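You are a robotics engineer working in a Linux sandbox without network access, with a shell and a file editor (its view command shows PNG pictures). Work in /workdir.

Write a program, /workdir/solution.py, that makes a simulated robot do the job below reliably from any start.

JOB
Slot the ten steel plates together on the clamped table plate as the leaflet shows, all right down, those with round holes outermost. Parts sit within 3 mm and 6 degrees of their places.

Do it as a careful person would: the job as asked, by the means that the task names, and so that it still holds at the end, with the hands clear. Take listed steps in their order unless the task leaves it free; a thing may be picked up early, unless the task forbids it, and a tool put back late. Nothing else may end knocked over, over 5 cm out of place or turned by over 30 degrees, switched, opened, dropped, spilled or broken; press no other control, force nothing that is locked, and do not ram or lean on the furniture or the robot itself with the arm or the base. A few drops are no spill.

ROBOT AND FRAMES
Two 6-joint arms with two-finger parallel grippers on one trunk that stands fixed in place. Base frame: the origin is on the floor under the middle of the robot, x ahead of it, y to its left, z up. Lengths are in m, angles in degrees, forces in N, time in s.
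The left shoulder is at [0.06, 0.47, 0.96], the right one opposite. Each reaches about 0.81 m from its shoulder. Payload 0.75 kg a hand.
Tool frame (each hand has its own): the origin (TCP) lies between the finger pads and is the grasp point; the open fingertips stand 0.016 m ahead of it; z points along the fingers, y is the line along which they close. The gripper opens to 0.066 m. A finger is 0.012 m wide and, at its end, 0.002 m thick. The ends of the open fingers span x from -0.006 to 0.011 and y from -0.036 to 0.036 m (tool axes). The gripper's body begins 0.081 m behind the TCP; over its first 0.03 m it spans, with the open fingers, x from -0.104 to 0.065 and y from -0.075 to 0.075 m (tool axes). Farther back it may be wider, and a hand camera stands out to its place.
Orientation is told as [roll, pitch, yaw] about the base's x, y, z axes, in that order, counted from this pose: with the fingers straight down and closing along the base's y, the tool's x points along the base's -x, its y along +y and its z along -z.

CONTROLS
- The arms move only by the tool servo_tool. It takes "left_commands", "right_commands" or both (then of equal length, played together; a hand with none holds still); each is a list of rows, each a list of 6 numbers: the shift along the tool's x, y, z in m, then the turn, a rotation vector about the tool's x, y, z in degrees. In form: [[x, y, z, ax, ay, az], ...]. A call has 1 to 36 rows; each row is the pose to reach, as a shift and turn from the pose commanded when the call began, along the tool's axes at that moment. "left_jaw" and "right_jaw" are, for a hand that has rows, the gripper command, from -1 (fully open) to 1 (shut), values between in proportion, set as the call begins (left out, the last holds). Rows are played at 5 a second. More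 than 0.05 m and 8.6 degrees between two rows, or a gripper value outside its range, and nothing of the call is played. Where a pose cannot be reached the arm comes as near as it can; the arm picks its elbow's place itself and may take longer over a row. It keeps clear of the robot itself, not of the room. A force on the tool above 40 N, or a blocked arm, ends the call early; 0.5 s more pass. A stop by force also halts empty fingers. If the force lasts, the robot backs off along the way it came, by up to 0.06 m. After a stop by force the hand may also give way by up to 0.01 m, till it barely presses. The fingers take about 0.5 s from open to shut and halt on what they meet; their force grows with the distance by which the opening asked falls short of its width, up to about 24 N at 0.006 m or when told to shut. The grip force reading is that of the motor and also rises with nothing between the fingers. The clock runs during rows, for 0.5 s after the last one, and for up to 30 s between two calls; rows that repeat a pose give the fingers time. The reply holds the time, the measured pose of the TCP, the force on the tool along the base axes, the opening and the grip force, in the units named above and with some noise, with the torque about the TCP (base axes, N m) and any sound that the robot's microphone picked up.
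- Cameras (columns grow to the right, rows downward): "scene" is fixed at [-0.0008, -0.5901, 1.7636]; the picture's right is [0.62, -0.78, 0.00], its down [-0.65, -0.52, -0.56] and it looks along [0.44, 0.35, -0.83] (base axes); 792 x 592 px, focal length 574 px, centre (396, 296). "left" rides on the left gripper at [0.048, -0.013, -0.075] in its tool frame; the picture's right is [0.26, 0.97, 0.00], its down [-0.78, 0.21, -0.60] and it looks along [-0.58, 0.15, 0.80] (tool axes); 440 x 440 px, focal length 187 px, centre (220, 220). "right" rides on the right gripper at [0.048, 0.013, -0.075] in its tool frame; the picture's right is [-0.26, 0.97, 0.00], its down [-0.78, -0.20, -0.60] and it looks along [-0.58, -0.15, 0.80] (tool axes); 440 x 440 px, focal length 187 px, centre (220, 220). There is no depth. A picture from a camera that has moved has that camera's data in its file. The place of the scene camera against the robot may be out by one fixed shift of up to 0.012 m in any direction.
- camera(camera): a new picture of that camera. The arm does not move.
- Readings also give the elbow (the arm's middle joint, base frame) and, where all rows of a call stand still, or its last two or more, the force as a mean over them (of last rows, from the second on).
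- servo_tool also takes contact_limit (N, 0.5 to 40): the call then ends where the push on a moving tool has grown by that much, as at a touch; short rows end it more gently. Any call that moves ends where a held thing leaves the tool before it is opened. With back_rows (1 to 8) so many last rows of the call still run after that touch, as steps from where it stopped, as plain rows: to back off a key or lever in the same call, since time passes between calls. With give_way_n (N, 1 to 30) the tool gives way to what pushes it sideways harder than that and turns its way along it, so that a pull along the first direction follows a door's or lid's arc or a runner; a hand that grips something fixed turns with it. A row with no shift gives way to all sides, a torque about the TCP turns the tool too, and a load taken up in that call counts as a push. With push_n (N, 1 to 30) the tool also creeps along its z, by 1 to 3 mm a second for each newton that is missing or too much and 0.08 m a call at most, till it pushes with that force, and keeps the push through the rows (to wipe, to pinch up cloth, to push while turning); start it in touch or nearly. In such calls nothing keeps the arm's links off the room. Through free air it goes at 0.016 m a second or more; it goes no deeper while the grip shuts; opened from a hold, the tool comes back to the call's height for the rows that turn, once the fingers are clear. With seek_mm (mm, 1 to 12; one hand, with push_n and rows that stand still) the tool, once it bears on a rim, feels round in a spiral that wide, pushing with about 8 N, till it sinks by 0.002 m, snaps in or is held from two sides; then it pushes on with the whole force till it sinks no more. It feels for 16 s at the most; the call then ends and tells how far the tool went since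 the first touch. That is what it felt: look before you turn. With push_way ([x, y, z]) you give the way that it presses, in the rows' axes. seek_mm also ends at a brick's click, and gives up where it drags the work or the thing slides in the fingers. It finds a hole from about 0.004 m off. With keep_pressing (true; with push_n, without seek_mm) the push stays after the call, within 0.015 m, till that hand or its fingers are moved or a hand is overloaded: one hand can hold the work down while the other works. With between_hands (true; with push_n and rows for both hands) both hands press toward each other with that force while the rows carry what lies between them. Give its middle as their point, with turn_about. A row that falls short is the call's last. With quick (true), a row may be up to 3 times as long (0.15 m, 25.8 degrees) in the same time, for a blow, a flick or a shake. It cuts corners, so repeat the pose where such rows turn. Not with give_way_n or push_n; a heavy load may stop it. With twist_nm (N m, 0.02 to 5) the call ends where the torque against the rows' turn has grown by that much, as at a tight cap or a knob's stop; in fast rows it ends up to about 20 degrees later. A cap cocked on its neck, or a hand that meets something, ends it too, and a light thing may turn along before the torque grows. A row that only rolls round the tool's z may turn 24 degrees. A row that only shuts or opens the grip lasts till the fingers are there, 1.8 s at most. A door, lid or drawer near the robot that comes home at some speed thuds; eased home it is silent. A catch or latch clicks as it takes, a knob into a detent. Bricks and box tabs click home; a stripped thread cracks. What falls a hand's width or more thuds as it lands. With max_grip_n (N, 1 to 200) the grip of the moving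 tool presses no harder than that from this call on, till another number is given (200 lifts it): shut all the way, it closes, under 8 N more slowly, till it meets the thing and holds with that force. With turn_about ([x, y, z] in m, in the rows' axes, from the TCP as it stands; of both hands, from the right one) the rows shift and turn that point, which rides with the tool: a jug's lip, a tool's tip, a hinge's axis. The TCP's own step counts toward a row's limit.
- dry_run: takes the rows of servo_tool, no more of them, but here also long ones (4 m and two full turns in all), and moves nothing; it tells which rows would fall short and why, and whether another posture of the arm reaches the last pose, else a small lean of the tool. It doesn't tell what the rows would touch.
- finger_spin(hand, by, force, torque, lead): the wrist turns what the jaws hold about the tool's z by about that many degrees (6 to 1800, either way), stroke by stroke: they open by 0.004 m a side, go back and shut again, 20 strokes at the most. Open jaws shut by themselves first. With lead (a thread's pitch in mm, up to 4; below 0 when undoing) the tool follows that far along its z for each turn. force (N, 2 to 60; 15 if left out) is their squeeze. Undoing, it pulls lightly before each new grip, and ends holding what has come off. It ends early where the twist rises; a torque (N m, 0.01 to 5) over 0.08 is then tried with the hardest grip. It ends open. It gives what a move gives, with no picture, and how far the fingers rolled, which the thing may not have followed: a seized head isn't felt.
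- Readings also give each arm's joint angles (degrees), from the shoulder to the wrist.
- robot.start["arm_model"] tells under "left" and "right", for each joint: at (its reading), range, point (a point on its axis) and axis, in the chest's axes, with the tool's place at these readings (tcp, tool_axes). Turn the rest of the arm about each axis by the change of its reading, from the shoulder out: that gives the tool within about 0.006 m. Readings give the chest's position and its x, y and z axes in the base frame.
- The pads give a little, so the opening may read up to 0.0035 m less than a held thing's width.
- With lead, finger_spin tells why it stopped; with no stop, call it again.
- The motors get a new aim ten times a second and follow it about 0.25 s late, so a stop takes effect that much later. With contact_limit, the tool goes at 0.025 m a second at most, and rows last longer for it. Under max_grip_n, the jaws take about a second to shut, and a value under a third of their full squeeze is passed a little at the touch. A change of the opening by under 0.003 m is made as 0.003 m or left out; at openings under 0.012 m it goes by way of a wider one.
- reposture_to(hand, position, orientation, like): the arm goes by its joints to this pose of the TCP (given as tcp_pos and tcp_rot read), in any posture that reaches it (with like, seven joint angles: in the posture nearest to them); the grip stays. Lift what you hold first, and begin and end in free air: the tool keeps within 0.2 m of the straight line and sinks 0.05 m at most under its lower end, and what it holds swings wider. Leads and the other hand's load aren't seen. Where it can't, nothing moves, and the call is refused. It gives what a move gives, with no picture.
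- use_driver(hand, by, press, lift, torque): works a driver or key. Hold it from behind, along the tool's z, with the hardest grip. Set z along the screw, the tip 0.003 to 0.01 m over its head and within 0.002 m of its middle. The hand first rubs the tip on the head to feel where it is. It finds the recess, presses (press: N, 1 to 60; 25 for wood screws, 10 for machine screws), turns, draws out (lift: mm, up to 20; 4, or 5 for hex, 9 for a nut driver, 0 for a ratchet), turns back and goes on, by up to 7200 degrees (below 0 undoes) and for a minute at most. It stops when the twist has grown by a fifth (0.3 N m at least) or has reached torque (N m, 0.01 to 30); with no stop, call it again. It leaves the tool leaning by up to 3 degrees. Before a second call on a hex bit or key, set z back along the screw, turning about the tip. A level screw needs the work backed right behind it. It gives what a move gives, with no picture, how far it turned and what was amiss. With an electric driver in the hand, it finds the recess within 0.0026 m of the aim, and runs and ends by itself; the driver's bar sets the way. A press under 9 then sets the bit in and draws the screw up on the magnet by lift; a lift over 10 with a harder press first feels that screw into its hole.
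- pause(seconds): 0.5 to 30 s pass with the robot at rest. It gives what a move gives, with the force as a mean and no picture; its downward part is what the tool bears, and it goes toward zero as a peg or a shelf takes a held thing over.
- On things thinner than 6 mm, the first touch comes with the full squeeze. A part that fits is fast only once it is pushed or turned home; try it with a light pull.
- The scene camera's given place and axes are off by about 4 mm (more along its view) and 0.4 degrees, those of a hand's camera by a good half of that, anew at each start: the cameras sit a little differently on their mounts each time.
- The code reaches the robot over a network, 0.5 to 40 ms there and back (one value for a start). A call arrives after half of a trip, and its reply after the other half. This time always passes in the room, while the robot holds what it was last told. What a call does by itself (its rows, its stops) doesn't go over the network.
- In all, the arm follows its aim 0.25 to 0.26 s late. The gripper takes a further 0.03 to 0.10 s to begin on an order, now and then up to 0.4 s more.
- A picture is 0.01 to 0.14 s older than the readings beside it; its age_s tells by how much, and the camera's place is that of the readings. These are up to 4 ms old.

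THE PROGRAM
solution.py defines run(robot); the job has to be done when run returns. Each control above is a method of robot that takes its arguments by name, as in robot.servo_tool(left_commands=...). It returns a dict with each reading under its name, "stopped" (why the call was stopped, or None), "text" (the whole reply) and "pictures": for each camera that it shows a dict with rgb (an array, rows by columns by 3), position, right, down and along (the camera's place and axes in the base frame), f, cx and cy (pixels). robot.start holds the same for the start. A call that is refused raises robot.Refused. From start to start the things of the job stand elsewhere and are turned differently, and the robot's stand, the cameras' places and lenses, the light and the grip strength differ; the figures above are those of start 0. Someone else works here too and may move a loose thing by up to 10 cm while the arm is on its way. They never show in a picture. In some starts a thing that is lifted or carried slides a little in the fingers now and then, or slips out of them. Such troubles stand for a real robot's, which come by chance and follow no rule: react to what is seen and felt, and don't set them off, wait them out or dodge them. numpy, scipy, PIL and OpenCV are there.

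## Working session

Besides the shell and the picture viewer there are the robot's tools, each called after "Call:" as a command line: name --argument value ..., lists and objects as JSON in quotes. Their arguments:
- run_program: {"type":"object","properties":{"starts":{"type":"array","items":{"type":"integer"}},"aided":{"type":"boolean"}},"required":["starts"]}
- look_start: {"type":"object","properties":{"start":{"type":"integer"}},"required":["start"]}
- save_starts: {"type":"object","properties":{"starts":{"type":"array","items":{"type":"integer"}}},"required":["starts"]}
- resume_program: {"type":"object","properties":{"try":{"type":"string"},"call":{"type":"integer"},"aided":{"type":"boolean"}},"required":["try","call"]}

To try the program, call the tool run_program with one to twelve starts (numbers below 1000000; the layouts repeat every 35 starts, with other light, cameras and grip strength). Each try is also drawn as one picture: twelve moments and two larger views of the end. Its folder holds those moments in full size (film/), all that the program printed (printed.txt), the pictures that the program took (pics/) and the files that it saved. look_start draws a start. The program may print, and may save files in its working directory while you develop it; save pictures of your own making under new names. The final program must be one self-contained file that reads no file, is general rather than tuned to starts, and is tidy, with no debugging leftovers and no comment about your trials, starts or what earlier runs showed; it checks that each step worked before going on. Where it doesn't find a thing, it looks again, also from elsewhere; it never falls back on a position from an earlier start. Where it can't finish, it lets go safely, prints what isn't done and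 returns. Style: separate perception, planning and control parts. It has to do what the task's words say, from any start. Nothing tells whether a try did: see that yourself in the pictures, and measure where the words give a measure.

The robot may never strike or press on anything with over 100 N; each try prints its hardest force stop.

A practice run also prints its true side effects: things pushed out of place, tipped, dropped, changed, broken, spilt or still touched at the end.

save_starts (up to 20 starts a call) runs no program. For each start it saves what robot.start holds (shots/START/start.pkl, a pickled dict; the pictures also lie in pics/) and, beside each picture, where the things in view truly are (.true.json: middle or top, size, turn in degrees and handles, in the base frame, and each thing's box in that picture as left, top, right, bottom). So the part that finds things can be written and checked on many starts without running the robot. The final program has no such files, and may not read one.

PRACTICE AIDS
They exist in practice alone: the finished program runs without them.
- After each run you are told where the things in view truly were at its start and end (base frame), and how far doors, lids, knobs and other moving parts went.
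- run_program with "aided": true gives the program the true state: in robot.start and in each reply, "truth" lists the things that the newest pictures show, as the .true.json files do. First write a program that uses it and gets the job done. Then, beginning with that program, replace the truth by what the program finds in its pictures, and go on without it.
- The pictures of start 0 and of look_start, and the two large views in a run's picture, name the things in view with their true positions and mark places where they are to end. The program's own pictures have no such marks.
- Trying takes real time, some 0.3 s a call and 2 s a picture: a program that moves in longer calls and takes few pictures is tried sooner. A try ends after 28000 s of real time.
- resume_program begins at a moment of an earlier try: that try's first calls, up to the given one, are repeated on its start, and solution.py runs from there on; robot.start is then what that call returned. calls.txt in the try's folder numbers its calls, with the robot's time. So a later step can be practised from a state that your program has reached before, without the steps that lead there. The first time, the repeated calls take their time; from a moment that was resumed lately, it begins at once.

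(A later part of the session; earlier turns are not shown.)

```bash
cd /workdir; cat src/d_sight.py
```

```text
# ======================================================================================
# Perception: finding the parts, and keeping track of them and of the hands
# ======================================================================================
FAINTLY_SEEN, SEEN, CLEARLY_SEEN = 0.30, 0.36, 0.48


class Plate(Frame):
    def __init__(self, local, length):
        super().__init__(local, shape=PLATE_SHAPES[length, False])
        self.length, self.holed = length, False
        self.seat, self.parked, self.likely = None, False, True

    def set_holed(self, holed):
        self.holed, self.shape = holed, PLATE_SHAPES[self.length, holed]

    def attach(self, parent):
        world = self.world
        self.parent, self.local = parent, inverse(parent.world) @ world if parent else world

    def face(self, place):
        """Of the plate's two like frames, take the one that is turned least from this place."""
        if self.world[:3, 0] @ place[:3, 0] < 0:
            self.local = self.local @ turn('z', 180)

    @property
    def corners(self):
        return [(x, 0, 0) for x in (-self.length / 2, self.length / 2)]

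    @property
    def down(self):
        """Whether both ends of the plate are right down in its seat."""
        offsets = apply(inverse(self.seat) @ self.world, self.corners) - self.corners
        return np.abs(offsets[:, :2]).max() < 0.0035 and offsets[:, 2].max() < 0.0025

    def overlaps(self, other):
        along, across, _ = np.abs(apply(inverse(other.world) @ self.world, [(0, 0, HEIGHT)])[0])
        return across < 0.015 and along < (self.length + other.length) / 2 - 0.01

    def abreast(self, other):
        """Whether two plates stand side by side, as in one rack."""
        along, _, up = np.abs(apply(inverse(other.world) @ self.world, self.corners)).T
        return np.abs(along - other.length / 2).max() < 0.012 and up.max() < 0.005

    def matches(self, other):
        return self.length == other.length and np.linalg.norm(self.world[:2, 3] - other.world[:2, 3]) < 0.008


def support(views, parts, solids):
    """How well the views show the parts' edges, from 0 to 1."""
    values = np.concatenate([[]] + [Outline(view, part, solids).support() for view in views for part in parts])
    return values.sum() / (len(values) + 5)


def evidence(views, plate, solids):
    """How much speaks for a plate's being in its place, less what speaks against it."""
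    return sum((Outline(view, plate, solids).support() - 0.25).sum() for view in views)


def sweep(view, image, centre, span, cell, step, response):
    """Draw an image onto a level plane, turned step by step, and list the peaks of a response: (value, pose)."""
    camera, size = view.frame.world, int(span / cell)
    lens = np.array([[view.focal, 0, view.centre[0]], [0, view.focal, view.centre[1]], [0, 0, 1]])
    pixels = np.dstack([*np.meshgrid(*map(np.arange, view.size)), np.ones_like(image)])
    rays = pixels @ (camera[:3, :3] @ np.linalg.inv(lens)).T
    usable = (view.hidden == 0) & (rays[..., 2] < -0.35 * np.linalg.norm(rays, axis=2))
    layers, peaks = np.dstack([image, usable]).astype(np.float32), []
    for yaw in np.arange(0, 180, step):
        plane = pose(centre) @ turn('z', yaw) @ shift(-span / 2, -span / 2)
        warp = lens @ (inverse(camera) @ plane)[:3, [0, 1, 3]] * (cell, cell, 1)
        level = cv2.warpPerspective(layers, warp, (size, size), flags=cv2.WARP_INVERSE_MAP | cv2.INTER_LINEAR)
        values = response(level[..., 0], level[..., 1] > 0.99)
        tops = np.argwhere((values == cv2.dilate(values, np.ones((9, 31)))) & (values > 0.1))
        tops = tops[np.argsort(-values[tuple(tops.T)])[:20]]
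        peaks += [(values[row, column], plane @ shift(column * cell, row * cell)) for row, column in tops]
    return peaks


def best_distinct(peaks, alike, count):
    distinct = []
    for _, thing in sorted(peaks, key=lambda peak: -peak[0]):
        if len(distinct) < count and not any(alike(thing, other) for other in distinct):
            distinct.append(thing)
    return distinct


def box_mean(image, cell, width, height):
    return cv2.blur(image.astype(np.float32), (int(width / cell) | 1, int(height / cell) | 1))


def table_candidates(view):
    """Places at which yellow spots lie like the table plate's clamps."""
    cell = 0.004

    def response(yellow, usable):
        spots = np.maximum(box_mean(yellow, cell, 0.02, 0.02) - box_mean(yellow, cell, 0.05, 0.05), 0)
        spots = cv2.dilate(view.saturate(spots / 3) * (box_mean(usable, cell, 0.05, 0.05) > 0.99), np.ones((3, 3)))
        clamps = np.sort([np.roll(spots, (-round(y / cell), -round(x / cell)), (0, 1)) for x, y in CLAMPS], axis=0)
        return clamps[:3].mean(0) - 2 * np.maximum(box_mean(yellow, cell, 0.14, 0.14), 0)

    yellow = view.image[..., :2].mean(2) - view.image[..., 2]
    peaks = [peak for level in np.arange(0.6, 0.95, 0.04)
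             for peak in sweep(view, yellow, (0.55, 0, level), 1.1, cell, 3, response)]
    return best_distinct(peaks, lambda a, b: np.linalg.norm(difference(a, b) * (1, 1, 1, 0, 0, 0.1)) < 0.06, 6)


def plate_candidates(view, level):
    """Plates whose top edges would be the thin warm or bright lines in a view."""
    cell, found = 0.002, []
    ahead = view.frame.world[:3, 3] + 0.15 * view.frame.world[:3, 2]
    image = 2 * view.image[..., 0] - view.image[..., 2]
    for length in (LONG, SHORT):
        def response(warmth, usable):
            ridge = np.maximum(warmth - np.maximum(np.roll(warmth, 3, 0), np.roll(warmth, -3, 0)), 0)
            inner = cv2.erode(usable.astype(np.uint8), np.ones((7, 1)))
            ridge = cv2.dilate(view.saturate(ridge / 4) * inner, np.ones((2, 1)))
            end, reach = box_mean(ridge, cell, 0.024, cell), int((length / 2 + 0.018) / cell)
            return box_mean(ridge, cell, length, cell) - 0.4 * (np.roll(end, reach, 1) + np.roll(end, -reach, 1))

        peaks = sweep(view, image, (*ahead[:2], level + HEIGHT), 0.8, cell, 1.5, response)
        plates = [(value, Plate(place @ shift(z=-HEIGHT), length)) for value, place in peaks if value > 0.3]
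        found += best_distinct(plates, Plate.overlaps, 9)
    return found


class Sight:
    """What is known of the table plate, the plates and the hands, kept up to date from pictures."""

    def __init__(self, robot, arms):
        self.robot = robot
        self.hands = {arm: Frame(arm.reading) for arm in arms}
        self.cameras = {arm: Frame(inverse(arm.reading) @ camera_pose(robot.start['pictures'][arm.hand]), hand)
                        for arm, hand in self.hands.items()}
        self.table, self.plates, self.slotted, self.views = None, [], [], []

    @property
    def parts(self):
        return [self.table] + self.plates

    @property
    def loose(self):
        return [plate for plate in self.plates if plate not in self.slotted]

    @property
    def unbraced(self):
        """The long plates that can lean in their slots, since no short one holds them yet."""
        return self.slotted if all(plate.length == LONG for plate in self.slotted) else []

    def over_table(self, place):
        return (np.abs(difference(self.table.world, place)[:2]) < np.array(TABLE_SIZE[:2]) / 2).all()

    def update_hands(self):
        for arm, hand in self.hands.items():
            tool, covariance = arm.believed()
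            hand.expect(tool, covariance + spread(1.5, 0.6))

    def hand_view(self, arm):
        view = View(self.robot.camera(camera=arm.hand)['pictures'][arm.hand], self.cameras[arm])
        for other, hand in self.hands.items():
            for piece in fingers(other.width) + ([] if other is arm else GRIPPER_BODY):
                view.hide(apply(hand.world, piece), 6 if other is arm else 4)
        return view

    def scene_view(self):
        picture = self.robot.camera(camera='scene')['pictures']['scene']
        return View(picture, Frame(camera_pose(picture)))

    def find_table(self, view, tilt=0.3):
        """Look for the table plate in a view whose camera may be tilted by so many degrees."""
        found = [(0, None)]
        for place in table_candidates(view):
            table = Frame(place, shape=TABLE_SHAPE)
            table.expect(place, spread((15, 15, 25), (tilt, tilt, 2.5)))
            Fit([view], [table], [table], [table]).search()
            found.append((support([view], [table], [table]), table))
        seen, table = max(found, key=lambda entry: entry[0])
        if seen > 0.45:
            yaw = (np.arctan2(table.local[1, 0], table.local[0, 0]) / DEG + 90) % 180 - 90
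            self.table = Frame(pose(table.local[:3, 3]) @ turn('z', yaw), shape=TABLE_SHAPE)
        return self.table

    def register(self, view, hand, parts):
        """Find a hand's true pose from the parts at rest in its picture. A pose far off needs better evidence."""
        expected, covariance = hand.expected, hand.covariance
        Fit([view], parts, [hand], self.parts).search()
        near, seen = hand.local, support([view], parts, self.parts)
        if seen < CLEARLY_SEEN:
            hand.expect(expected, covariance * 6)
            Fit([view], parts, [hand], self.parts).search()
            if support([view], parts, self.parts) > max(seen + 0.06, CLEARLY_SEEN - 0.04):
                return True
            hand.expect(expected, covariance)
        hand.local = near if seen > FAINTLY_SEEN else expected
        return seen > FAINTLY_SEEN

    def locate(self, plate, covariance, guesses=None):
        """Fit a plate to the last pictures, starting from each guess. A later guess has to do clearly better."""
        found = []
        for guess in guesses or [plate.local]:
            plate.expect(guess, covariance)
            Fit(self.views, [plate], [plate], self.parts).search()
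            found.append((evidence(self.views, plate, self.parts) - 2 * bool(found), guess, plate.local))
        _, plate.expected, plate.local = max(found, key=lambda entry: entry[0])

    def glance(self, arm, plate, covariance, guesses=None):
        """Find a held plate from its own hand's camera alone."""
        self.update_hands()
        self.views = [self.hand_view(arm)]
        self.locate(plate, covariance, guesses)

    def look(self, arms, plate=None, covariance=None, guesses=None, steady=False):
        """Place these hands' cameras against the parts at rest, and find one plate. Returns how well it shows."""
        self.update_hands()
        resting = [part for part in self.parts if steady or part is not plate]
        views = {arm: self.hand_view(arm) for arm in arms}
        arms = [arm for arm in arms if self.register(views[arm], self.hands[arm], resting)]
        self.views, free = [views[arm] for arm in arms], [self.hands[arm] for arm in arms]
        if not arms:
            return 0
        for other in self.unbraced:
            if other is not plate and support(self.views, [other], self.parts) < SEEN:
                self.examine(other)
        if plate:
            self.locate(plate, covariance, guesses)
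        fit = Fit(self.views, self.parts, free + [plate] * bool(plate), self.parts)
        fit.refine((2, 1.5, 1.5))
        for k, arm in enumerate(arms):
            doubt = max(CLEARLY_SEEN - support([self.views[k]], self.parts, self.parts), 0) * 10
            own = fit.covariance[6 * k:6 * k + 6, 6 * k:6 * k + 6]
            arm.error.add(arm.reading, arm.load, free[k].local, own + spread(2 * doubt, 0.7 * doubt))
        return min(support([view], [plate] if plate else resting, self.parts) for view in self.views)

    def examine(self, plate):
        """Find in the last pictures whether a slotted plate sits well, leans (long) or stands proud (short)."""
        def score(state):
            plate.local = plate.seat @ state
            return evidence(self.views, plate, self.parts)

        if plate.length == LONG:
            faults = [turn('x', way * lean) for way in (-1, 1) for lean in np.arange(6.5, 13, 1.5)]
        else:
            faults = [shift(z=height) @ turn('y', slant) for height in np.arange(0.002, 0.0201, 0.002)
                      for slant in np.array([-1, -0.5, 0, 0.5, 1]) * height / 0.075 / DEG]
            faults = [fault for fault in faults if apply(fault, [(-0.085, 0, 0), (0.085, 0, 0)])[:, 2].max() > 0.003]
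        states, top = [np.eye(4)] + faults, (0, 0, HEIGHT)
        so_far = min(states, key=lambda state: np.linalg.norm(apply(plate.seat @ state, top) - apply(plate.world, top)))
        best = max(states, key=score)
        score(best if score(best) > score(so_far) + 3 else so_far)

    def finds_in(self, plate, seat):
        """Whether the last pictures show a plate in this seat."""
        plate.local = plate.seat = seat
        self.examine(plate)
        usual = support(self.views, [self.table] + self.slotted, self.parts)
        return support(self.views, [plate], self.parts) > max(0.8 * usual, SEEN)


class Survey:
    """Finds the plates that stand loose anew, from several pictures of the hands' cameras.

    The places where plates were last seen are tried as well, and so are those where an upset one may stand or lean.
    """
    COUNTS = {LONG: len(LONG_SEATS), SHORT: len(SHORT_SEATS)}

    def __init__(self, sight, upset):
        self.sight, self.upset, self.hints = sight, upset, sight.loose + list(upset)
        self.views, self.guesses = [], []
        sight.plates = list(sight.slotted)

    def add_view(self, arm):
        sight = self.sight
        if not sight.look([arm]):
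            return
        view, hand = sight.views[0], Frame(sight.hands[arm].local)
        hand.expected, hand.covariance = sight.hands[arm].expected, sight.hands[arm].covariance
        view.frame = Frame(sight.cameras[arm].local, hand)
        self.views.append(view)
        levels = [plate.world[2, 3] for plate in sight.loose if plate.likely and not sight.over_table(plate.world)]
        candidates = plate_candidates(view, np.median(levels or sight.table.world[2, 3] - TAB_DEPTH))
        for plate in candidates + [Plate(hint.world, hint.length) for hint in self.hints]:
            if not any(map(plate.overlaps, sight.slotted)) and not any(map(plate.matches, sight.loose)):
                plate.expect(plate.local, spread((7, 3, 3), (0.7, 0.3, 1.0)))
                Fit([view], [plate], [plate], self.solids(plate)).search()
                self.guesses.append(plate)
        view.maps.clear()
        for _ in range(2):
            self.choose()
            Fit(self.views, sight.parts, [view.frame.parent for view in self.views] + sight.loose, sight.parts).refine()

    def solids(self, plate):
        return [plate] + [other for other in self.sight.plates if not plate.overlaps(other)]

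    def refit(self, plate):
        """Fit a guess to all pictures; it may be off by a slot, or lean. Returns its evidence and support."""
        def score(place):
            plate.local = place
            return evidence(self.views, plate, self.solids(plate))

        def seen(place):
            plate.local = place
            return support(self.views, [plate], self.solids(plate))

        def fitted(place, degrees):
            plate.expect(place, about((0, 0, HEIGHT), spread(5, degrees)))
            Fit(self.views, [plate], [plate], self.solids(plate)).refine((3, 2, 1.5))
            return plate.local

        yaw = np.arctan2(plate.local[1, 0], plate.local[0, 0]) / DEG
        upright = pose(apply(plate.local, (0, 0, HEIGHT))) @ turn('z', yaw) @ shift(z=-HEIGHT)
        best = fitted(max((upright @ shift(count * PITCH) for count in (0, -1, 1)), key=score), (0.7, 0.2, 1))
        if any(map(plate.overlaps, self.upset)) and 0.25 < seen(best) < 0.55:
            leans = [best @ shift(z=HEIGHT) @ turn('x', lean) @ shift(z=-HEIGHT) for lean in (-9, -5, 5, 9)]
            leaning = fitted(max(leans, key=score), (3, 2, 2))
            if seen(leaning) > seen(best) + 0.08:
                best = leaning
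        return score(best), seen(best)

    def choose(self):
        """Keep as many guesses as there are plates: those that all pictures bear out best, stray ones last."""
        fits = [(plate, *self.refit(plate)) for plate in self.guesses]
        self.guesses = [plate for plate, value, _ in fits if value > 0]
        by_chance = np.clip(0.35 - 0.005 * len(self.views), 0.28, 0.33)
        ranked = [(value, plate) for plate, value, seen in fits if value > 10 and seen > by_chance]
        found = best_distinct(ranked, Plate.overlaps, len(ranked))
        for plate in found:
            plate.likely = sum(map(plate.abreast, found)) > 1 or any(map(plate.overlaps, self.hints))
        chosen = self.sight.slotted + sorted(found, key=lambda plate: not plate.likely)
        self.sight.plates = [plate for length, count in self.COUNTS.items()
                             for plate in [plate for plate in chosen if plate.length == length][:count]]

    def holes(self, plate):
        """How well the pictures show round holes in a plate."""
        plate.set_holed(True)
        seen = []
        for view in self.views:
            eye = apply(inverse(plate.world), view.frame.world[:3, 3])
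            if abs(eye[1]) > 0.3 * np.linalg.norm(eye):
                outline = Outline(view, plate, self.sight.parts, 1.5)
                seen += list(outline.support()[plate.shape.loop[outline.index] > 0])
        return sum(seen) / (len(seen) + 10)

    def complete(self):
        """Whether all plates are found in two pictures each, and the holed ones clearly told from the rest."""
        sight, clear = self.sight, True
        for length, count in self.COUNTS.items():
            plates = [plate for plate in sight.plates if plate.length == length]
            holes = [self.holes(plate) if plate in sight.loose else float(plate.holed) for plate in plates]
            plain, holed = sorted([0] * 3 + holes)[-3:-1]
            for plate, seen in zip(plates, holes):
                plate.set_holed(seen >= max(holed, 0.22))
            clear &= len(plates) == count and holed > max(1.4 * plain, 0.22)
        sightings = [sum(support([view], [plate], sight.parts) > SEEN for view in self.views) for plate in sight.loose]
        return clear and min(sightings, default=2) >= 2 and all(plate.likely for plate in sight.loose)
```

```bash
cd /workdir; cat src/e_plan.py
```

```text
# ======================================================================================
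# Planning: grips, tilts and places. A hand leans along the plate, toward its shoulder
# ======================================================================================
UP = np.array([0.0, 0.0, 1.0])
GRIP_DEPTH, FORK = 0.004, 0.013


def skin(corners, step):
    """Points all over the surface of a convex solid."""
    points = []
    for a, b, c in corners[ConvexHull(corners).simplices]:
        count = int(max(np.linalg.norm(b - a), np.linalg.norm(c - a)) / step) + 1
        points += [a + ((b - a) * i + (c - a) * j) / count for i in range(count + 1) for j in range(count + 1 - i)]
    points = np.array(points)
    return points[np.unique(np.round(points / step), axis=0, return_index=True)[1]]


FINGER_SKIN = skin(FINGER, 0.003)
BODY_SKIN = np.vstack([skin(piece, 0.008) for piece in GRIPPER_BODY])


def gripper_skin(tool, width):
    return apply(tool, np.vstack([(FINGER_SKIN + (0, width / 2, 0)) * (1, side, 1) for side in (-1, 1)] + [BODY_SKIN]))


def clearance(points, plates):
    """How far the points stay from the plates."""
    gaps = [np.abs(apply(inverse(plate.world), points) - (0, 0, HEIGHT / 2)) - (plate.length / 2, THICK / 2, HEIGHT / 2)
            for plate in plates]
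    return min([np.linalg.norm(np.maximum(gap, 0), axis=1).min() for gap in gaps] + [1.0])


def leaning(lean):
    """The tool leaning in a plate's plane, its camera on the upper side."""
    return turn('y', lean) @ turn('z', 180 * (lean < 0)) @ FINGERS_DOWN


def grip_pose(offset, lean, tilt=0, depth=GRIP_DEPTH):
    """The tool on a plate's top edge."""
    return turn('x', tilt) @ shift(offset, 0, HEIGHT - depth) @ leaning(lean)


def way_to(arm, place):
    """Toward which end of a plate the arm's shoulder lies: 1 or -1."""
    return np.sign(apply(inverse(place), arm.kinematics.shoulder)[0])


def least_tilt(arm, tool_at, start=0, bend=BENT):
    """The least tilt at which the arm reaches tool_at(tilt)."""
    for tilt in np.arange(start, 45, 0.5):
        if arm.reaches(tool_at(tilt), bend):
            return tilt
    raise Trouble('a place is out of the %s arm\'s reach' % arm.hand)


def braced_tilt(arm, tool_at):
    """The tilt at which the arm reaches tool_at(tilt) with its shoulder as it stands."""
    shoulder, low, high = arm.angles[1], -20.0, 40.0
    for _ in range(16):
        tilt = (low + high) / 2
        low, high = (tilt, high) if arm.bends(tool_at(tilt))[0] > shoulder else (low, tilt)
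    return high


def wrist_pose(arm, tool_at, wanted):
    """The pose tool_at(*values) nearest to the wanted values that leaves the shoulder and the elbow as they stand."""
    values = np.array(wanted, float)
    for _ in range(5):
        here = arm.bends(tool_at(*values))
        slopes = np.array([arm.bends(tool_at(*(values + step))) - here for step in np.eye(len(values))]).T
        values += np.linalg.lstsq(slopes, arm.angles[[SHOULDER, ELBOW]] - here, rcond=None)[0]
    return tool_at(*values)


def tilting(arm, place, pivot=0.0):
    """A function that gives a plate's place tilted toward the arm's shoulder, about a line at the pivot's height."""
    side = np.sign(apply(inverse(place), arm.kinematics.shoulder)[1])
    return lambda tilt: place @ shift(z=pivot) @ turn('x', -side * tilt) @ shift(z=-pivot)


def righted(place, pivot=0.0):
    """A plate's place with its tilt taken out, about a line at the pivot's height."""
    return place @ shift(z=pivot) @ turn('x', tilt_of(place)) @ shift(z=-pivot)


def in_reach(arm, place, grip, start=0, bend=BENT, pivot=0.0):
    """The place of a plate held by this grip, tilted as far as the reach calls for."""
    tilted = tilting(arm, place, pivot)
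    return tilted(least_tilt(arm, lambda tilt: tilted(tilt) @ grip, start, bend))


def choose_grip(arm, place, offset, leans):
    """The first lean, and the least tilt away from the shoulder, that lift a plate without wringing the wrist."""
    def room(choice):
        grip = grip_pose(offset, *choice)
        tools = [in_reach(arm, shift(z=height) @ righted(place), grip) @ grip for height in (0, 0.09)]
        return min(0, *(arm.wrist_room(tool, 73) for tool in tools))

    side = np.sign(apply(inverse(place), arm.kinematics.shoulder)[1])
    return max([(np.sign(offset) * lean, side * tilt) for tilt in (0, 3, 5) for lean in leans], key=room)


def seats_in_order(table):
    """The places with the length of their plate and whether it is holed, in the leaflet's order."""
    long = [table @ shift(x) @ turn('z', 90) for x in LONG_SEATS]
    short = [table @ shift(0, y) for y in SHORT_SEATS]
    return ([(long[k], LONG, k in (0, 3)) for k in (2, 1, 3, 0)]
            + [(short[k], SHORT, k in (0, 5)) for k in (1, 4, 3, 2, 0, 5)])


def station_on(table):
    """Where a short plate can hang across the long ones, between their slots, in reach of both hands."""
    return table @ shift(z=HEIGHT / 2)


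def tilt_of(place):
    return np.arcsin(-place[2, 1]) / DEG


def perched(seat, tilt, across, height):
    """A long plate tilted toward the seat's y, with the low edge of its tabs at this place over the slots."""
    return seat @ shift(0, across, height) @ turn('x', -tilt) @ shift(0, -THICK / 2, TAB_DEPTH)


TAB_EDGES = np.array([(x, THICK / 2, -TAB_DEPTH) for x in (-TAB_AT, TAB_AT)])


def tab_edges(place, seat):
    """Where the low edges of a long plate's two tabs lie in the seat's frame."""
    return apply(inverse(seat) @ place, TAB_EDGES)


def standing(place, seat):
    """Where a long plate that rests tilted on the table plate comes to stand when it is pushed upright."""
    edges = tab_edges(place, seat)
    run = edges[1] - edges[0]
    return perched(seat @ shift(*edges.mean(0)[:2]) @ turn('z', np.arctan2(run[1], run[0]) / DEG), 0, 0, 0)


def fork_tip(place, offset, lean, across, depth):
    """The place for the tip of the finger on a plate's y side, that far from the plate's middle and below its top."""
    return place @ shift(offset - 0.016 * np.sin(lean * DEG), across, HEIGHT - depth)


def fork_pose(arm, tip, lean, pads):
    """The tool with a finger at this tip. Its lean and tilt and the tip's place along the plate (mm) give way."""
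    def tool_at(lean, tilt, along=0):
        finger = tip @ turn('x', -tilt) @ shift(along / 1000, -FORK / 2) @ leaning(lean)
        return finger @ shift(z=-0.016) @ inverse(pads)

    return wrist_pose(arm, tool_at, (lean, braced_tilt(arm, lambda tilt: tool_at(lean, tilt)), 0))


def watching(target, heading, pitch, distance):
    """A tool pose from which the hand's camera sees a point past the open fingers."""
    return pose(target) @ turn('z', heading) @ turn('y', -pitch) @ FINGERS_DOWN @ shift(-0.015, 0, -distance)


def watch_pose(arm, seat, tool, plate):
    """A near pose for this arm to see a plate's face from, all the way from the other hand's tool pose to its seat."""
    target = apply(seat, (-0.02 * np.sign(inverse(plate.local)[0, 3]), 0, HEIGHT / 2))
    normal = seat[:3, 1] * np.sign(seat[:3, 1] @ (target - arm.kinematics.shoulder))
    face = np.arctan2(normal[1], normal[0]) / DEG
    aside = np.sign(np.cross(normal, target - arm.kinematics.shoulder)[2])
    busy = np.vstack([gripper_skin(tool, 0.03)[::3], apply(tool @ plate.local, plate.shape.points[::20])])
    busy = cKDTree(np.vstack([busy, busy - UP * 0.04, busy - UP * 0.08]))

    def clear(watcher):
        return busy.query(gripper_skin(watcher, OPEN)[::3], distance_upper_bound=0.1)[0].min() > 0.04

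    for distance in np.arange(0.13, 0.35, 0.02):
        for swerve, pitch in ((25, 40), (35, 35), (10, 45), (35, 45), (45, 45)):
            watcher = watching(target, face + aside * swerve, pitch, distance)
            if arm.at_ease(watcher) and clear(watcher):
                return watcher
    raise Trouble('no place for the %s hand to watch from' % arm.hand)


def rest_pose(arm):
    """In front of the arm's shoulder, out of the other hand's way."""
    return pose(arm.kinematics.shoulder + (0.34, -0.17 * arm.side, 0.04)) @ turn('z', -30 * arm.side) @ FINGERS_DOWN


def aside_pose(arm):
    """Out of the scene camera's way."""
    return pose(arm.kinematics.shoulder + (0.23, 0.24 * arm.side, 0.11)) @ turn('z', 45 * arm.side) @ FINGERS_DOWN


# Where to look for plates: ahead of the table plate and to the arm's side of it, heading inward, pitch
FIRST_LOOKS = [(0, 0.09, 0, 20), (0, 0.24, 0, 38), (0, 0.33, 55, 35), (0, 0.27, -40, 32)]
FURTHER_LOOKS = [[(0, 0.28, 25, 25), (0, 0.36, 75, 40), (-0.03, 0.3, -55, 30)],
                 [(-0.12, 0.1, 0, 15), (-0.1, 0.3, 0, 15), (0, 0.46, 0, 25), (0.06, 0.3, 10, 35)]]


def survey_poses(arm, table, looks):
    tools = [watching(table[:3, 3] + (ahead, arm.side * aside, 0.03), -arm.side * heading, pitch, 0.19)
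             for ahead, aside, heading, pitch in looks]
    return [tool for tool in tools if arm.at_ease(tool)]


def overlook_pose(arm, table):
    """A pose from which the hand's camera sees the grid from the arm's own side."""
    return watching(table[:3, 3] + (0, arm.side * 0.06, 0.03), -arm.side * 50, 28, 0.17)
```

```bash
cd /workdir; cat src/f_job.py
```

```text
# ======================================================================================
# Control: a hand at work on a plate, with the other hand's camera looking on
# ======================================================================================
class Hand:
    CARRY, GAP = 0.085, 0.020
    PERCH, MOST_SLIDE = 14, 0.009

    def __init__(self, arm, sight):
        self.arm, self.sight = arm, sight
        self.helper = None
        self.plate, self.origin = None, None
        self.pads = np.eye(4)
        self.watching = False

    # ---- seeing -----------------------------------------------------------------------
    @property
    def place(self):
        return self.arm.tool @ self.plate.local

    @property
    def grip(self):
        return inverse(self.plate.local)

    @property
    def holding(self):
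        return bool(self.plate) and 0.002 < self.arm.width < 0.006

    def watch(self, seat):
        self.arm.swing(watch_pose(self.arm, seat, self.helper.arm.tool, self.helper.plate))
        self.watching = True

    def overlook(self):
        self.arm.swing(overlook_pose(self.arm, self.sight.table.world))
        self.watching = True

    def rest(self):
        if np.linalg.norm(difference(self.arm.tool, rest_pose(self.arm))[:3]) > 0.04:
            self.arm.swing(rest_pose(self.arm))
        if self.arm.width < OPEN - 0.005:
            self.arm.set_jaw(OPEN)
        self.watching = False

    @property
    def eyes(self):
        return [self.arm] + [self.helper.arm] * self.helper.watching

    def pinched(self, local):
        """A plate's place in the hand, laid flat between the pads."""
        pad = apply(inverse(local), PAD) * (1, 0, 1)
        swing = Rotation.align_vectors([(0, np.sign(local[1, 1]), 0)], [local[:3, 1]])[0].as_matrix()
        return pose(apply(self.pads, PAD), swing @ local[:3, :3]) @ pose(-pad)

    def see_held(self):
        """Measure how the plate lies in the fingers; it may have slid."""
        plate, before = self.plate, self.pinched(self.plate.local)
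        pad, results = apply(inverse(before), PAD), []
        for mm, degrees in (((2, 1.2, 2), (0.7, 1.5, 0.6)), ((8, 1.2, 6), (0.7, 10, 0.6)), ((5, 2, 5), (6, 5, 2))):
            plate.local = before
            seen = self.sight.look(self.eyes, plate, about(pad, spread(mm, degrees)))
            results.append((seen - 0.03 * len(results), plate.local))
            if seen > CLEARLY_SEEN:
                break
        seen, plate.local = max(results, key=lambda result: result[0])
        if seen < FAINTLY_SEEN:
            plate.local = before
            raise Trouble('the plate is not seen in the %s hand' % self.arm.hand)

    def slide_since(self, before):
        """How far the plate has slid down in the fingers from this place in them, as their own camera shows it."""
        plate, pad = self.plate, apply(inverse(before), PAD)
        guesses = [before @ pose(pad) @ turn('y', -np.sign(pad[0]) * droop) @ pose(-pad) @ shift(z=-slide)
                   for slide, droop in ((0, 0), (0.012, 6), (0.012, 28))]
        self.sight.glance(self.arm, plate, about(pad, spread((2, 0.2, 3), (0.4, 3, 0.4))), guesses)
        slide, plate.local = apply(self.grip, PAD)[2] - pad[2], before
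        return slide

    def see_standing(self, plate, mm, degrees, guesses=None):
        return self.sight.look(self.eyes, plate, spread(mm, degrees), guesses)

    def see_leaning(self, plate, upright):
        """Find a long plate that stands in this place or leans from it."""
        foot = shift(0, THICK / 2, -TAB_DEPTH)
        guesses = [upright @ foot @ turn('x', -tilt) @ inverse(foot) for tilt in (0, 7, 14, -8)]
        if self.see_standing(plate, (1.5, 1.5, 2.5), (2.5, 1.5, 1), guesses) < SEEN:
            raise Trouble('a long plate got away from the fingers')

    # ---- moving a held plate ----------------------------------------------------------
    def loads(self, support=0.0):
        """The plate's weight, less what it rests on bears."""
        return [((support - self.plate.shape.weight) * UP, apply(self.plate.local, (0, 0, HEIGHT / 2)))]

    def bring(self, *places, support=0.0, touching=False, **options):
        self.arm.move(*[place @ self.grip for place in places], loads=self.loads(support),
                      free=not (support or touching), **options)

    def braced(self, place_at):
        """The place_at(tilt) that the arm reaches with its shoulder at rest."""
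        return place_at(braced_tilt(self.arm, lambda tilt: place_at(tilt) @ self.grip))

    def steer(self, place_at, speed=0.02, **options):
        """Move a long plate with the shoulder at rest, since it cannot lift it this far out. The tilt gives way."""
        self.bring(self.braced(place_at), speed=speed, resting=[SHOULDER], **options)

    def offsets(self, place):
        """How far the plate's lower corners are from where they would be in this place: along, across, up."""
        corners = [(x, 0, 0) for x in (-0.075, 0.075)]
        return apply(inverse(place) @ self.place, corners) - corners

    def carry(self, place, tilt=0, bend=BENT):
        """Lift the plate out and carry it over the others to above this place."""
        arm, start, table = self.arm, self.place, self.sight.table.world
        rubbing = self.plate.length == SHORT and self.sight.over_table(start) and not arm.can_raise(self.loads(-3))
        strong = self.plate.length == SHORT or arm.can_raise(self.loads())
        top = table[2, 3] + self.CARRY if strong else self.origin[2, 3] + HEIGHT + TAB_DEPTH + 0.014

        def raised(spot, height):
            return shift(z=height - spot[2, 3]) @ spot

        for height, speed in ((min(start[2, 3] + 0.032, top), 0.04), (top, 0.1)):
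            if strong and not rubbing:
                self.bring(in_reach(arm, raised(start, height), self.grip), speed=speed, touching=height < top)
            else:
                self.steer(tilting(arm, raised(start, height), rubbing * HEIGHT / 2), 0.04, touching=True)
            if np.linalg.norm(difference(self.origin, start)[:3]) < 0.012:
                self.check_lift(start)
        if strong:
            self.bring(in_reach(arm, raised(place, top), self.grip, tilt, bend), speed=0.12)
        else:
            for spot in (between(start, place, 0.5), place):
                self.steer(tilting(arm, raised(spot, top)), 0.12, touching=True)

    def check_lift(self, start):
        """A plate that sticks, or has slid to the fingertips, is not carried off but let go where it stood."""
        plate, slide = self.plate, self.slide_since(self.plate.local)
        stuck = plate.length == LONG and self.place[2, 3] < start[2, 3] + 0.015
        if stuck or slide > self.MOST_SLIDE:
            self.bring(shift(z=0.6 * slide) @ start, speed=0.03, support=plate.shape.weight)
            self.let_go()
            plate.local = self.origin
            self.withdraw(plate)
            raise Trouble('a plate sticks in its slots' if stuck else 'a plate slid in the %s hand' % self.arm.hand)

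    def show(self, seat):
        if not self.helper.watching:
            self.helper.watch(seat)
        self.see_held()
        self.pads = shift(0, apply(self.plate.local, apply(self.grip, PAD) * (1, 0, 1))[1], 0)

    # ---- taking and letting go --------------------------------------------------------
    def reach_for(self, plate, grip, pivot):
        """Bring the open fingers down astride a plate's top edge, so that they can tilt it about the pivot's height."""
        arm, grip, bend = self.arm, grip @ inverse(self.pads), WELL_BENT if plate.parked else BENT

        def above(height):
            level = HEIGHT if height else pivot
            return in_reach(arm, shift(z=height) @ righted(plate.world, level), grip, 0, bend, level) @ grip

        if np.linalg.norm(difference(arm.tool, above(0.09))[3:]) > 45 * DEG:
            arm.swing(above(0.11))
        arm.move(above(0.09), above(0.04), speed=0.15, jaw=self.GAP)
        for height in (0.02, 0.0):
            if self.sight.look([arm], plate, spread(1.0, 0.5), steady=True) < SEEN:
                raise Trouble('the plate is not where it was')
            arm.move(above(height), speed=0.04)
        for _ in range(5):
            if abs(arm.tool[2, 3] - above(0)[2, 3]) > 0.003:
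                arm.nudge(above(0))

    def close_on(self, plate):
        self.arm.set_jaw(0)
        if not 0.002 < self.arm.width < 0.006:
            self.arm.set_jaw(self.GAP)
            raise Trouble('the %s hand did not get hold of the plate' % self.arm.hand)
        self.sight.update_hands()
        plate.attach(self.sight.hands[self.arm])
        plate.local = self.pinched(plate.local)
        self.plate = plate

    def take(self, plate, grip):
        self.reach_for(plate, grip, plate.parked * HEIGHT / 2)
        self.origin = plate.world
        self.close_on(plate)
        self.sight.glance(self.arm, plate, about(apply(self.grip, PAD), spread((0.3, 1.5, 0.3), (0.5, 0.2, 0.5))))

    def let_go(self):
        self.sight.update_hands()
        self.plate.attach(None)
        self.plate = None
        self.arm.set_jaw(FORK)
        self.arm.loads = []

    def rise(self, place, height, **options):
        """Raise the empty hand, tilting it about a plate's place if the reach calls for it."""
        grip = inverse(place) @ self.arm.tool
        self.arm.move(in_reach(self.arm, shift(z=height) @ place, grip, 0, STRETCHED) @ grip, **options)

    def withdraw(self, plate):
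        self.rise(plate.world, 0.04, speed=0.04, jaw=self.GAP - 0.003)

    def leave(self, place):
        self.helper.rest()
        self.rise(place, 0.05)

    def retreat(self):
        """Draw the empty hand up out of whatever it is in, and back."""
        tool = self.arm.tool
        height = self.sight.table.world[2, 3] + 0.14 - tool[2, 3] if self.sight.table else 0
        if height > 0:
            heading = np.arctan2(tool[1, 1], tool[0, 1]) / DEG + 90
            self.rise(pose(tool[:3, 3]) @ turn('z', heading), height, speed=0.04)
        self.rest()

    def put_back(self):
        """Stand the plate where it was taken from, or, failing that, on whatever is under it."""
        plate = self.plate
        try:
            self.helper.rest()
            self.carry(self.origin)
            if plate.parked:
                self.show(self.origin)
                return self.park(self.origin)
            self.lower_into_rack()
        except Trouble:
            if self.plate:
                down = shift(z=min(self.sight.table.world[2, 3] - self.place[2, 3], 0))
                with suppress(Trouble):
                    self.arm.send([down @ self.arm.command], contact_limit=8)
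        if self.plate:
            self.let_go()
            self.withdraw(plate)

    def lower_into_rack(self):
        for _ in range(3):
            hover = in_reach(self.arm, shift(z=0.018) @ self.origin, self.grip)
            self.bring(hover, speed=0.04)
            self.see_held()
            self.align(hover, (0.003, 0.0008, 0.003))
            self.bring(in_reach(self.arm, self.origin, self.grip), speed=0.02, support=self.plate.shape.weight)
            if self.offsets(self.origin)[:, 2].max() < 0.005:
                return

    # ---- long plates ------------------------------------------------------------------
    def set_down(self, spot, across, bend):
        """Stand a long plate on the low edges of its tabs, tilted toward the robot."""
        def hovering(tilt):
            return perched(spot, tilt, 0, 0.016)

        tilt = least_tilt(self.arm, lambda tilt: hovering(tilt) @ self.grip, self.PERCH, bend)
        if self.arm.bends(hovering(tilt) @ self.grip)[0] > self.arm.angles[1]:
            self.bring(hovering(tilt), speed=0.04)
        else:
            self.steer(hovering, 0.04)
        self.see_held()
        self.steer(lambda tilt: perched(spot, tilt, across, 0.006))
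        self.creep(spot, across, 0.006)
        self.steer(lambda tilt: perched(spot, tilt, across, 0), support=self.plate.shape.weight)

    def tabs_in(self, seat):
        edges = tab_edges(self.place, seat)
        return edges[:, 2].max() < -0.0018 and np.abs(edges[:, 1]).max() < 0.004

    def creep(self, seat, across, height=None):
        """Edge the tabs' low edges to this far across their slots: at a height, or sliding on what bears them."""
        for _ in range(8):
            edges = tab_edges(self.place, seat)
            level = height or edges[:, 2].mean() - 0.0001
            miss = edges - TAB_EDGES * (1, 0, 0) - (0, across, level)
            if (np.abs(miss) < (0.0006, 0.0006, 0.003)).all() or edges[:, 2].max() < -0.003:
                return
            self.arm.nudge(self.braced(lambda tilt: perched(seat, tilt, across, level)) @ self.grip)

    def drag_in(self, seat):
        """Draw the tabs across their slots until both have dropped in."""
        for attempt in range(8):
            edges = tab_edges(self.place, seat)
            if edges[:, 1].max() > 0.0027 or abs(edges[:, 0].mean()) > 0.0013 or attempt % 3 == 2:
                self.creep(seat, 0.0)
            self.creep(seat, 0.0026)
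            across = np.clip(tab_edges(self.place, seat)[:, 1].mean(), 0.001, 0.003)
            self.steer(lambda tilt: perched(seat, tilt, across, -0.0035), support=self.plate.shape.weight + 1)
            self.see_held()
            if self.tabs_in(seat):
                return
        raise Trouble('the tabs of a long plate did not go into their slots')

    def fork(self, tips, lean, speed=0.015):
        """Move the open fingers astride a long plate. Shoulder and elbow rest, as they are too coarse for this."""
        tools = [fork_pose(self.arm, tip, lean, self.pads) for tip in tips]
        self.arm.move(*tools, speed=speed, free=False, resting=[SHOULDER, ELBOW])

    def stand_up(self, plate, offset, lean, loose=False):
        """Push a leaning plate upright with the open fingers: it sinks into its slots or, if loose, stands free."""
        across = 0.002 + 0.001 * loose if tilt_of(plate.world) > 0 else 0.006
        for _ in range(5):
            upright = standing(plate.world, plate.seat) if loose else plate.seat
            self.fork([fork_tip(upright, offset, lean, across, 0.015)], lean)
            self.see_leaning(plate, upright)
            if abs(tilt_of(plate.world)) < 2.7:
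                break
            across -= 0.0005 * tilt_of(plate.world)

    def shift_grip(self, old, new, lean):
        """Stand a long plate free on its tabs, pass the open fingers along it and take it again near its end."""
        plate = self.plate
        self.let_go()
        self.stand_up(plate, old, lean, loose=True)
        self.arm.set_jaw(self.GAP)
        upright = standing(plate.world, plate.seat)
        way = np.linspace((old, 0.005, 0.015), (new, 0.008, 0.021), 5)
        self.fork([fork_tip(upright, offset, lean, across, depth) for offset, across, depth in way], lean, 0.03)
        self.see_leaning(plate, upright)
        self.close_on(plate)

    def slide_home(self, seat):
        """Line a long plate up with its seat, clear of the clamps, and slide it along on its tabs."""
        self.see_held()
        for along in tab_edges(self.place, seat)[:, 0].mean() * np.array([1, 0.7, 0.4, 0.07]):
            spot = seat @ shift(along)
            self.steer(lambda tilt: perched(spot, tilt, 0.001, 0), support=self.plate.shape.weight)
            edges = tab_edges(self.place, spot)
            if abs(edges[:, 0].mean()) > 0.012:
                raise Trouble('a long plate does not slide')
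            if edges[:, 1].min() < -0.002:
                self.creep(spot, 0.001)
        self.see_held()

    # ---- short plates -----------------------------------------------------------------
    def align(self, place, tolerance):
        for _ in range(5):
            self.bring(place, speed=0.025)
            if (np.abs(self.offsets(place)) < tolerance).all():
                break

    def pass_level(self, place, level, tolerance):
        """Lower the plate past a level at which edges meet, gently enough to leave the grip as it is."""
        for _ in range(5):
            above = shift(z=level + 0.013) @ place
            if self.place[2, 3] < above[2, 3] and not self.arm.can_raise(self.loads(-3)):
                self.steer(tilting(self.arm, above, HEIGHT / 2), 0.04, touching=True)
            else:
                self.bring(above, speed=0.04, touching=True)
            self.see_held()
            self.align(shift(z=level + 0.005) @ place, tolerance)
            self.bring(shift(z=level - 0.005) @ place, speed=0.015, support=0.5)
            self.see_held()
            if self.offsets(place)[:, 2].max() > level - 0.002:
                self.bring(shift(z=level - 0.007) @ place, speed=0.015, support=self.plate.shape.weight)
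                self.see_held()
            if self.offsets(place)[:, 2].max() < level - 0.002:
                return
        raise Trouble('a short plate did not go down')

    def release_height(self, place):
        others = [plate for plate in self.sight.plates if plate is not self.plate]
        return next(height for height in np.arange(0, 0.05, 0.002)
                    if clearance(gripper_skin(shift(z=height) @ place @ self.grip, FORK), others) > 0.003)

    def park(self, station):
        """Hang a short plate across the long ones, between their slots."""
        place = in_reach(self.arm, station, self.grip, 0, WELL_BENT, HEIGHT / 2)
        self.pass_level(place, HEIGHT / 2, (0.0008, 0.003, 0.003))
        self.bring(shift(z=self.release_height(place)) @ place, speed=0.02, support=self.plate.shape.weight / 2)
        plate, aside = self.plate, apply(inverse(station) @ self.place, (0, 0, HEIGHT / 2))[1]
        self.let_go()
        plate.local, plate.parked = station @ shift(0, aside, 0), True
        self.withdraw(plate)
        self.see_standing(plate, (1, 3, 2), (0.5, 1, 1.5))

    def slot_in(self, seat):
        """Lower a short plate into the long ones' slots, as far as the fingers have room."""
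        for level in (HEIGHT, HEIGHT / 2):
            self.pass_level(seat, level, (0.0008, 0.0008, 0.003))
        self.bring(shift(z=self.release_height(seat)) @ seat, speed=0.02, support=self.plate.shape.weight / 2)

    def push_down(self, plate, grip):
        """Take a short plate that sticks in its slots by the very edge and push it home."""
        self.take(plate, shift(z=2 * GRIP_DEPTH) @ grip)
        self.bring(plate.seat, speed=0.02, support=plate.shape.weight + 8)
        self.let_go()
```

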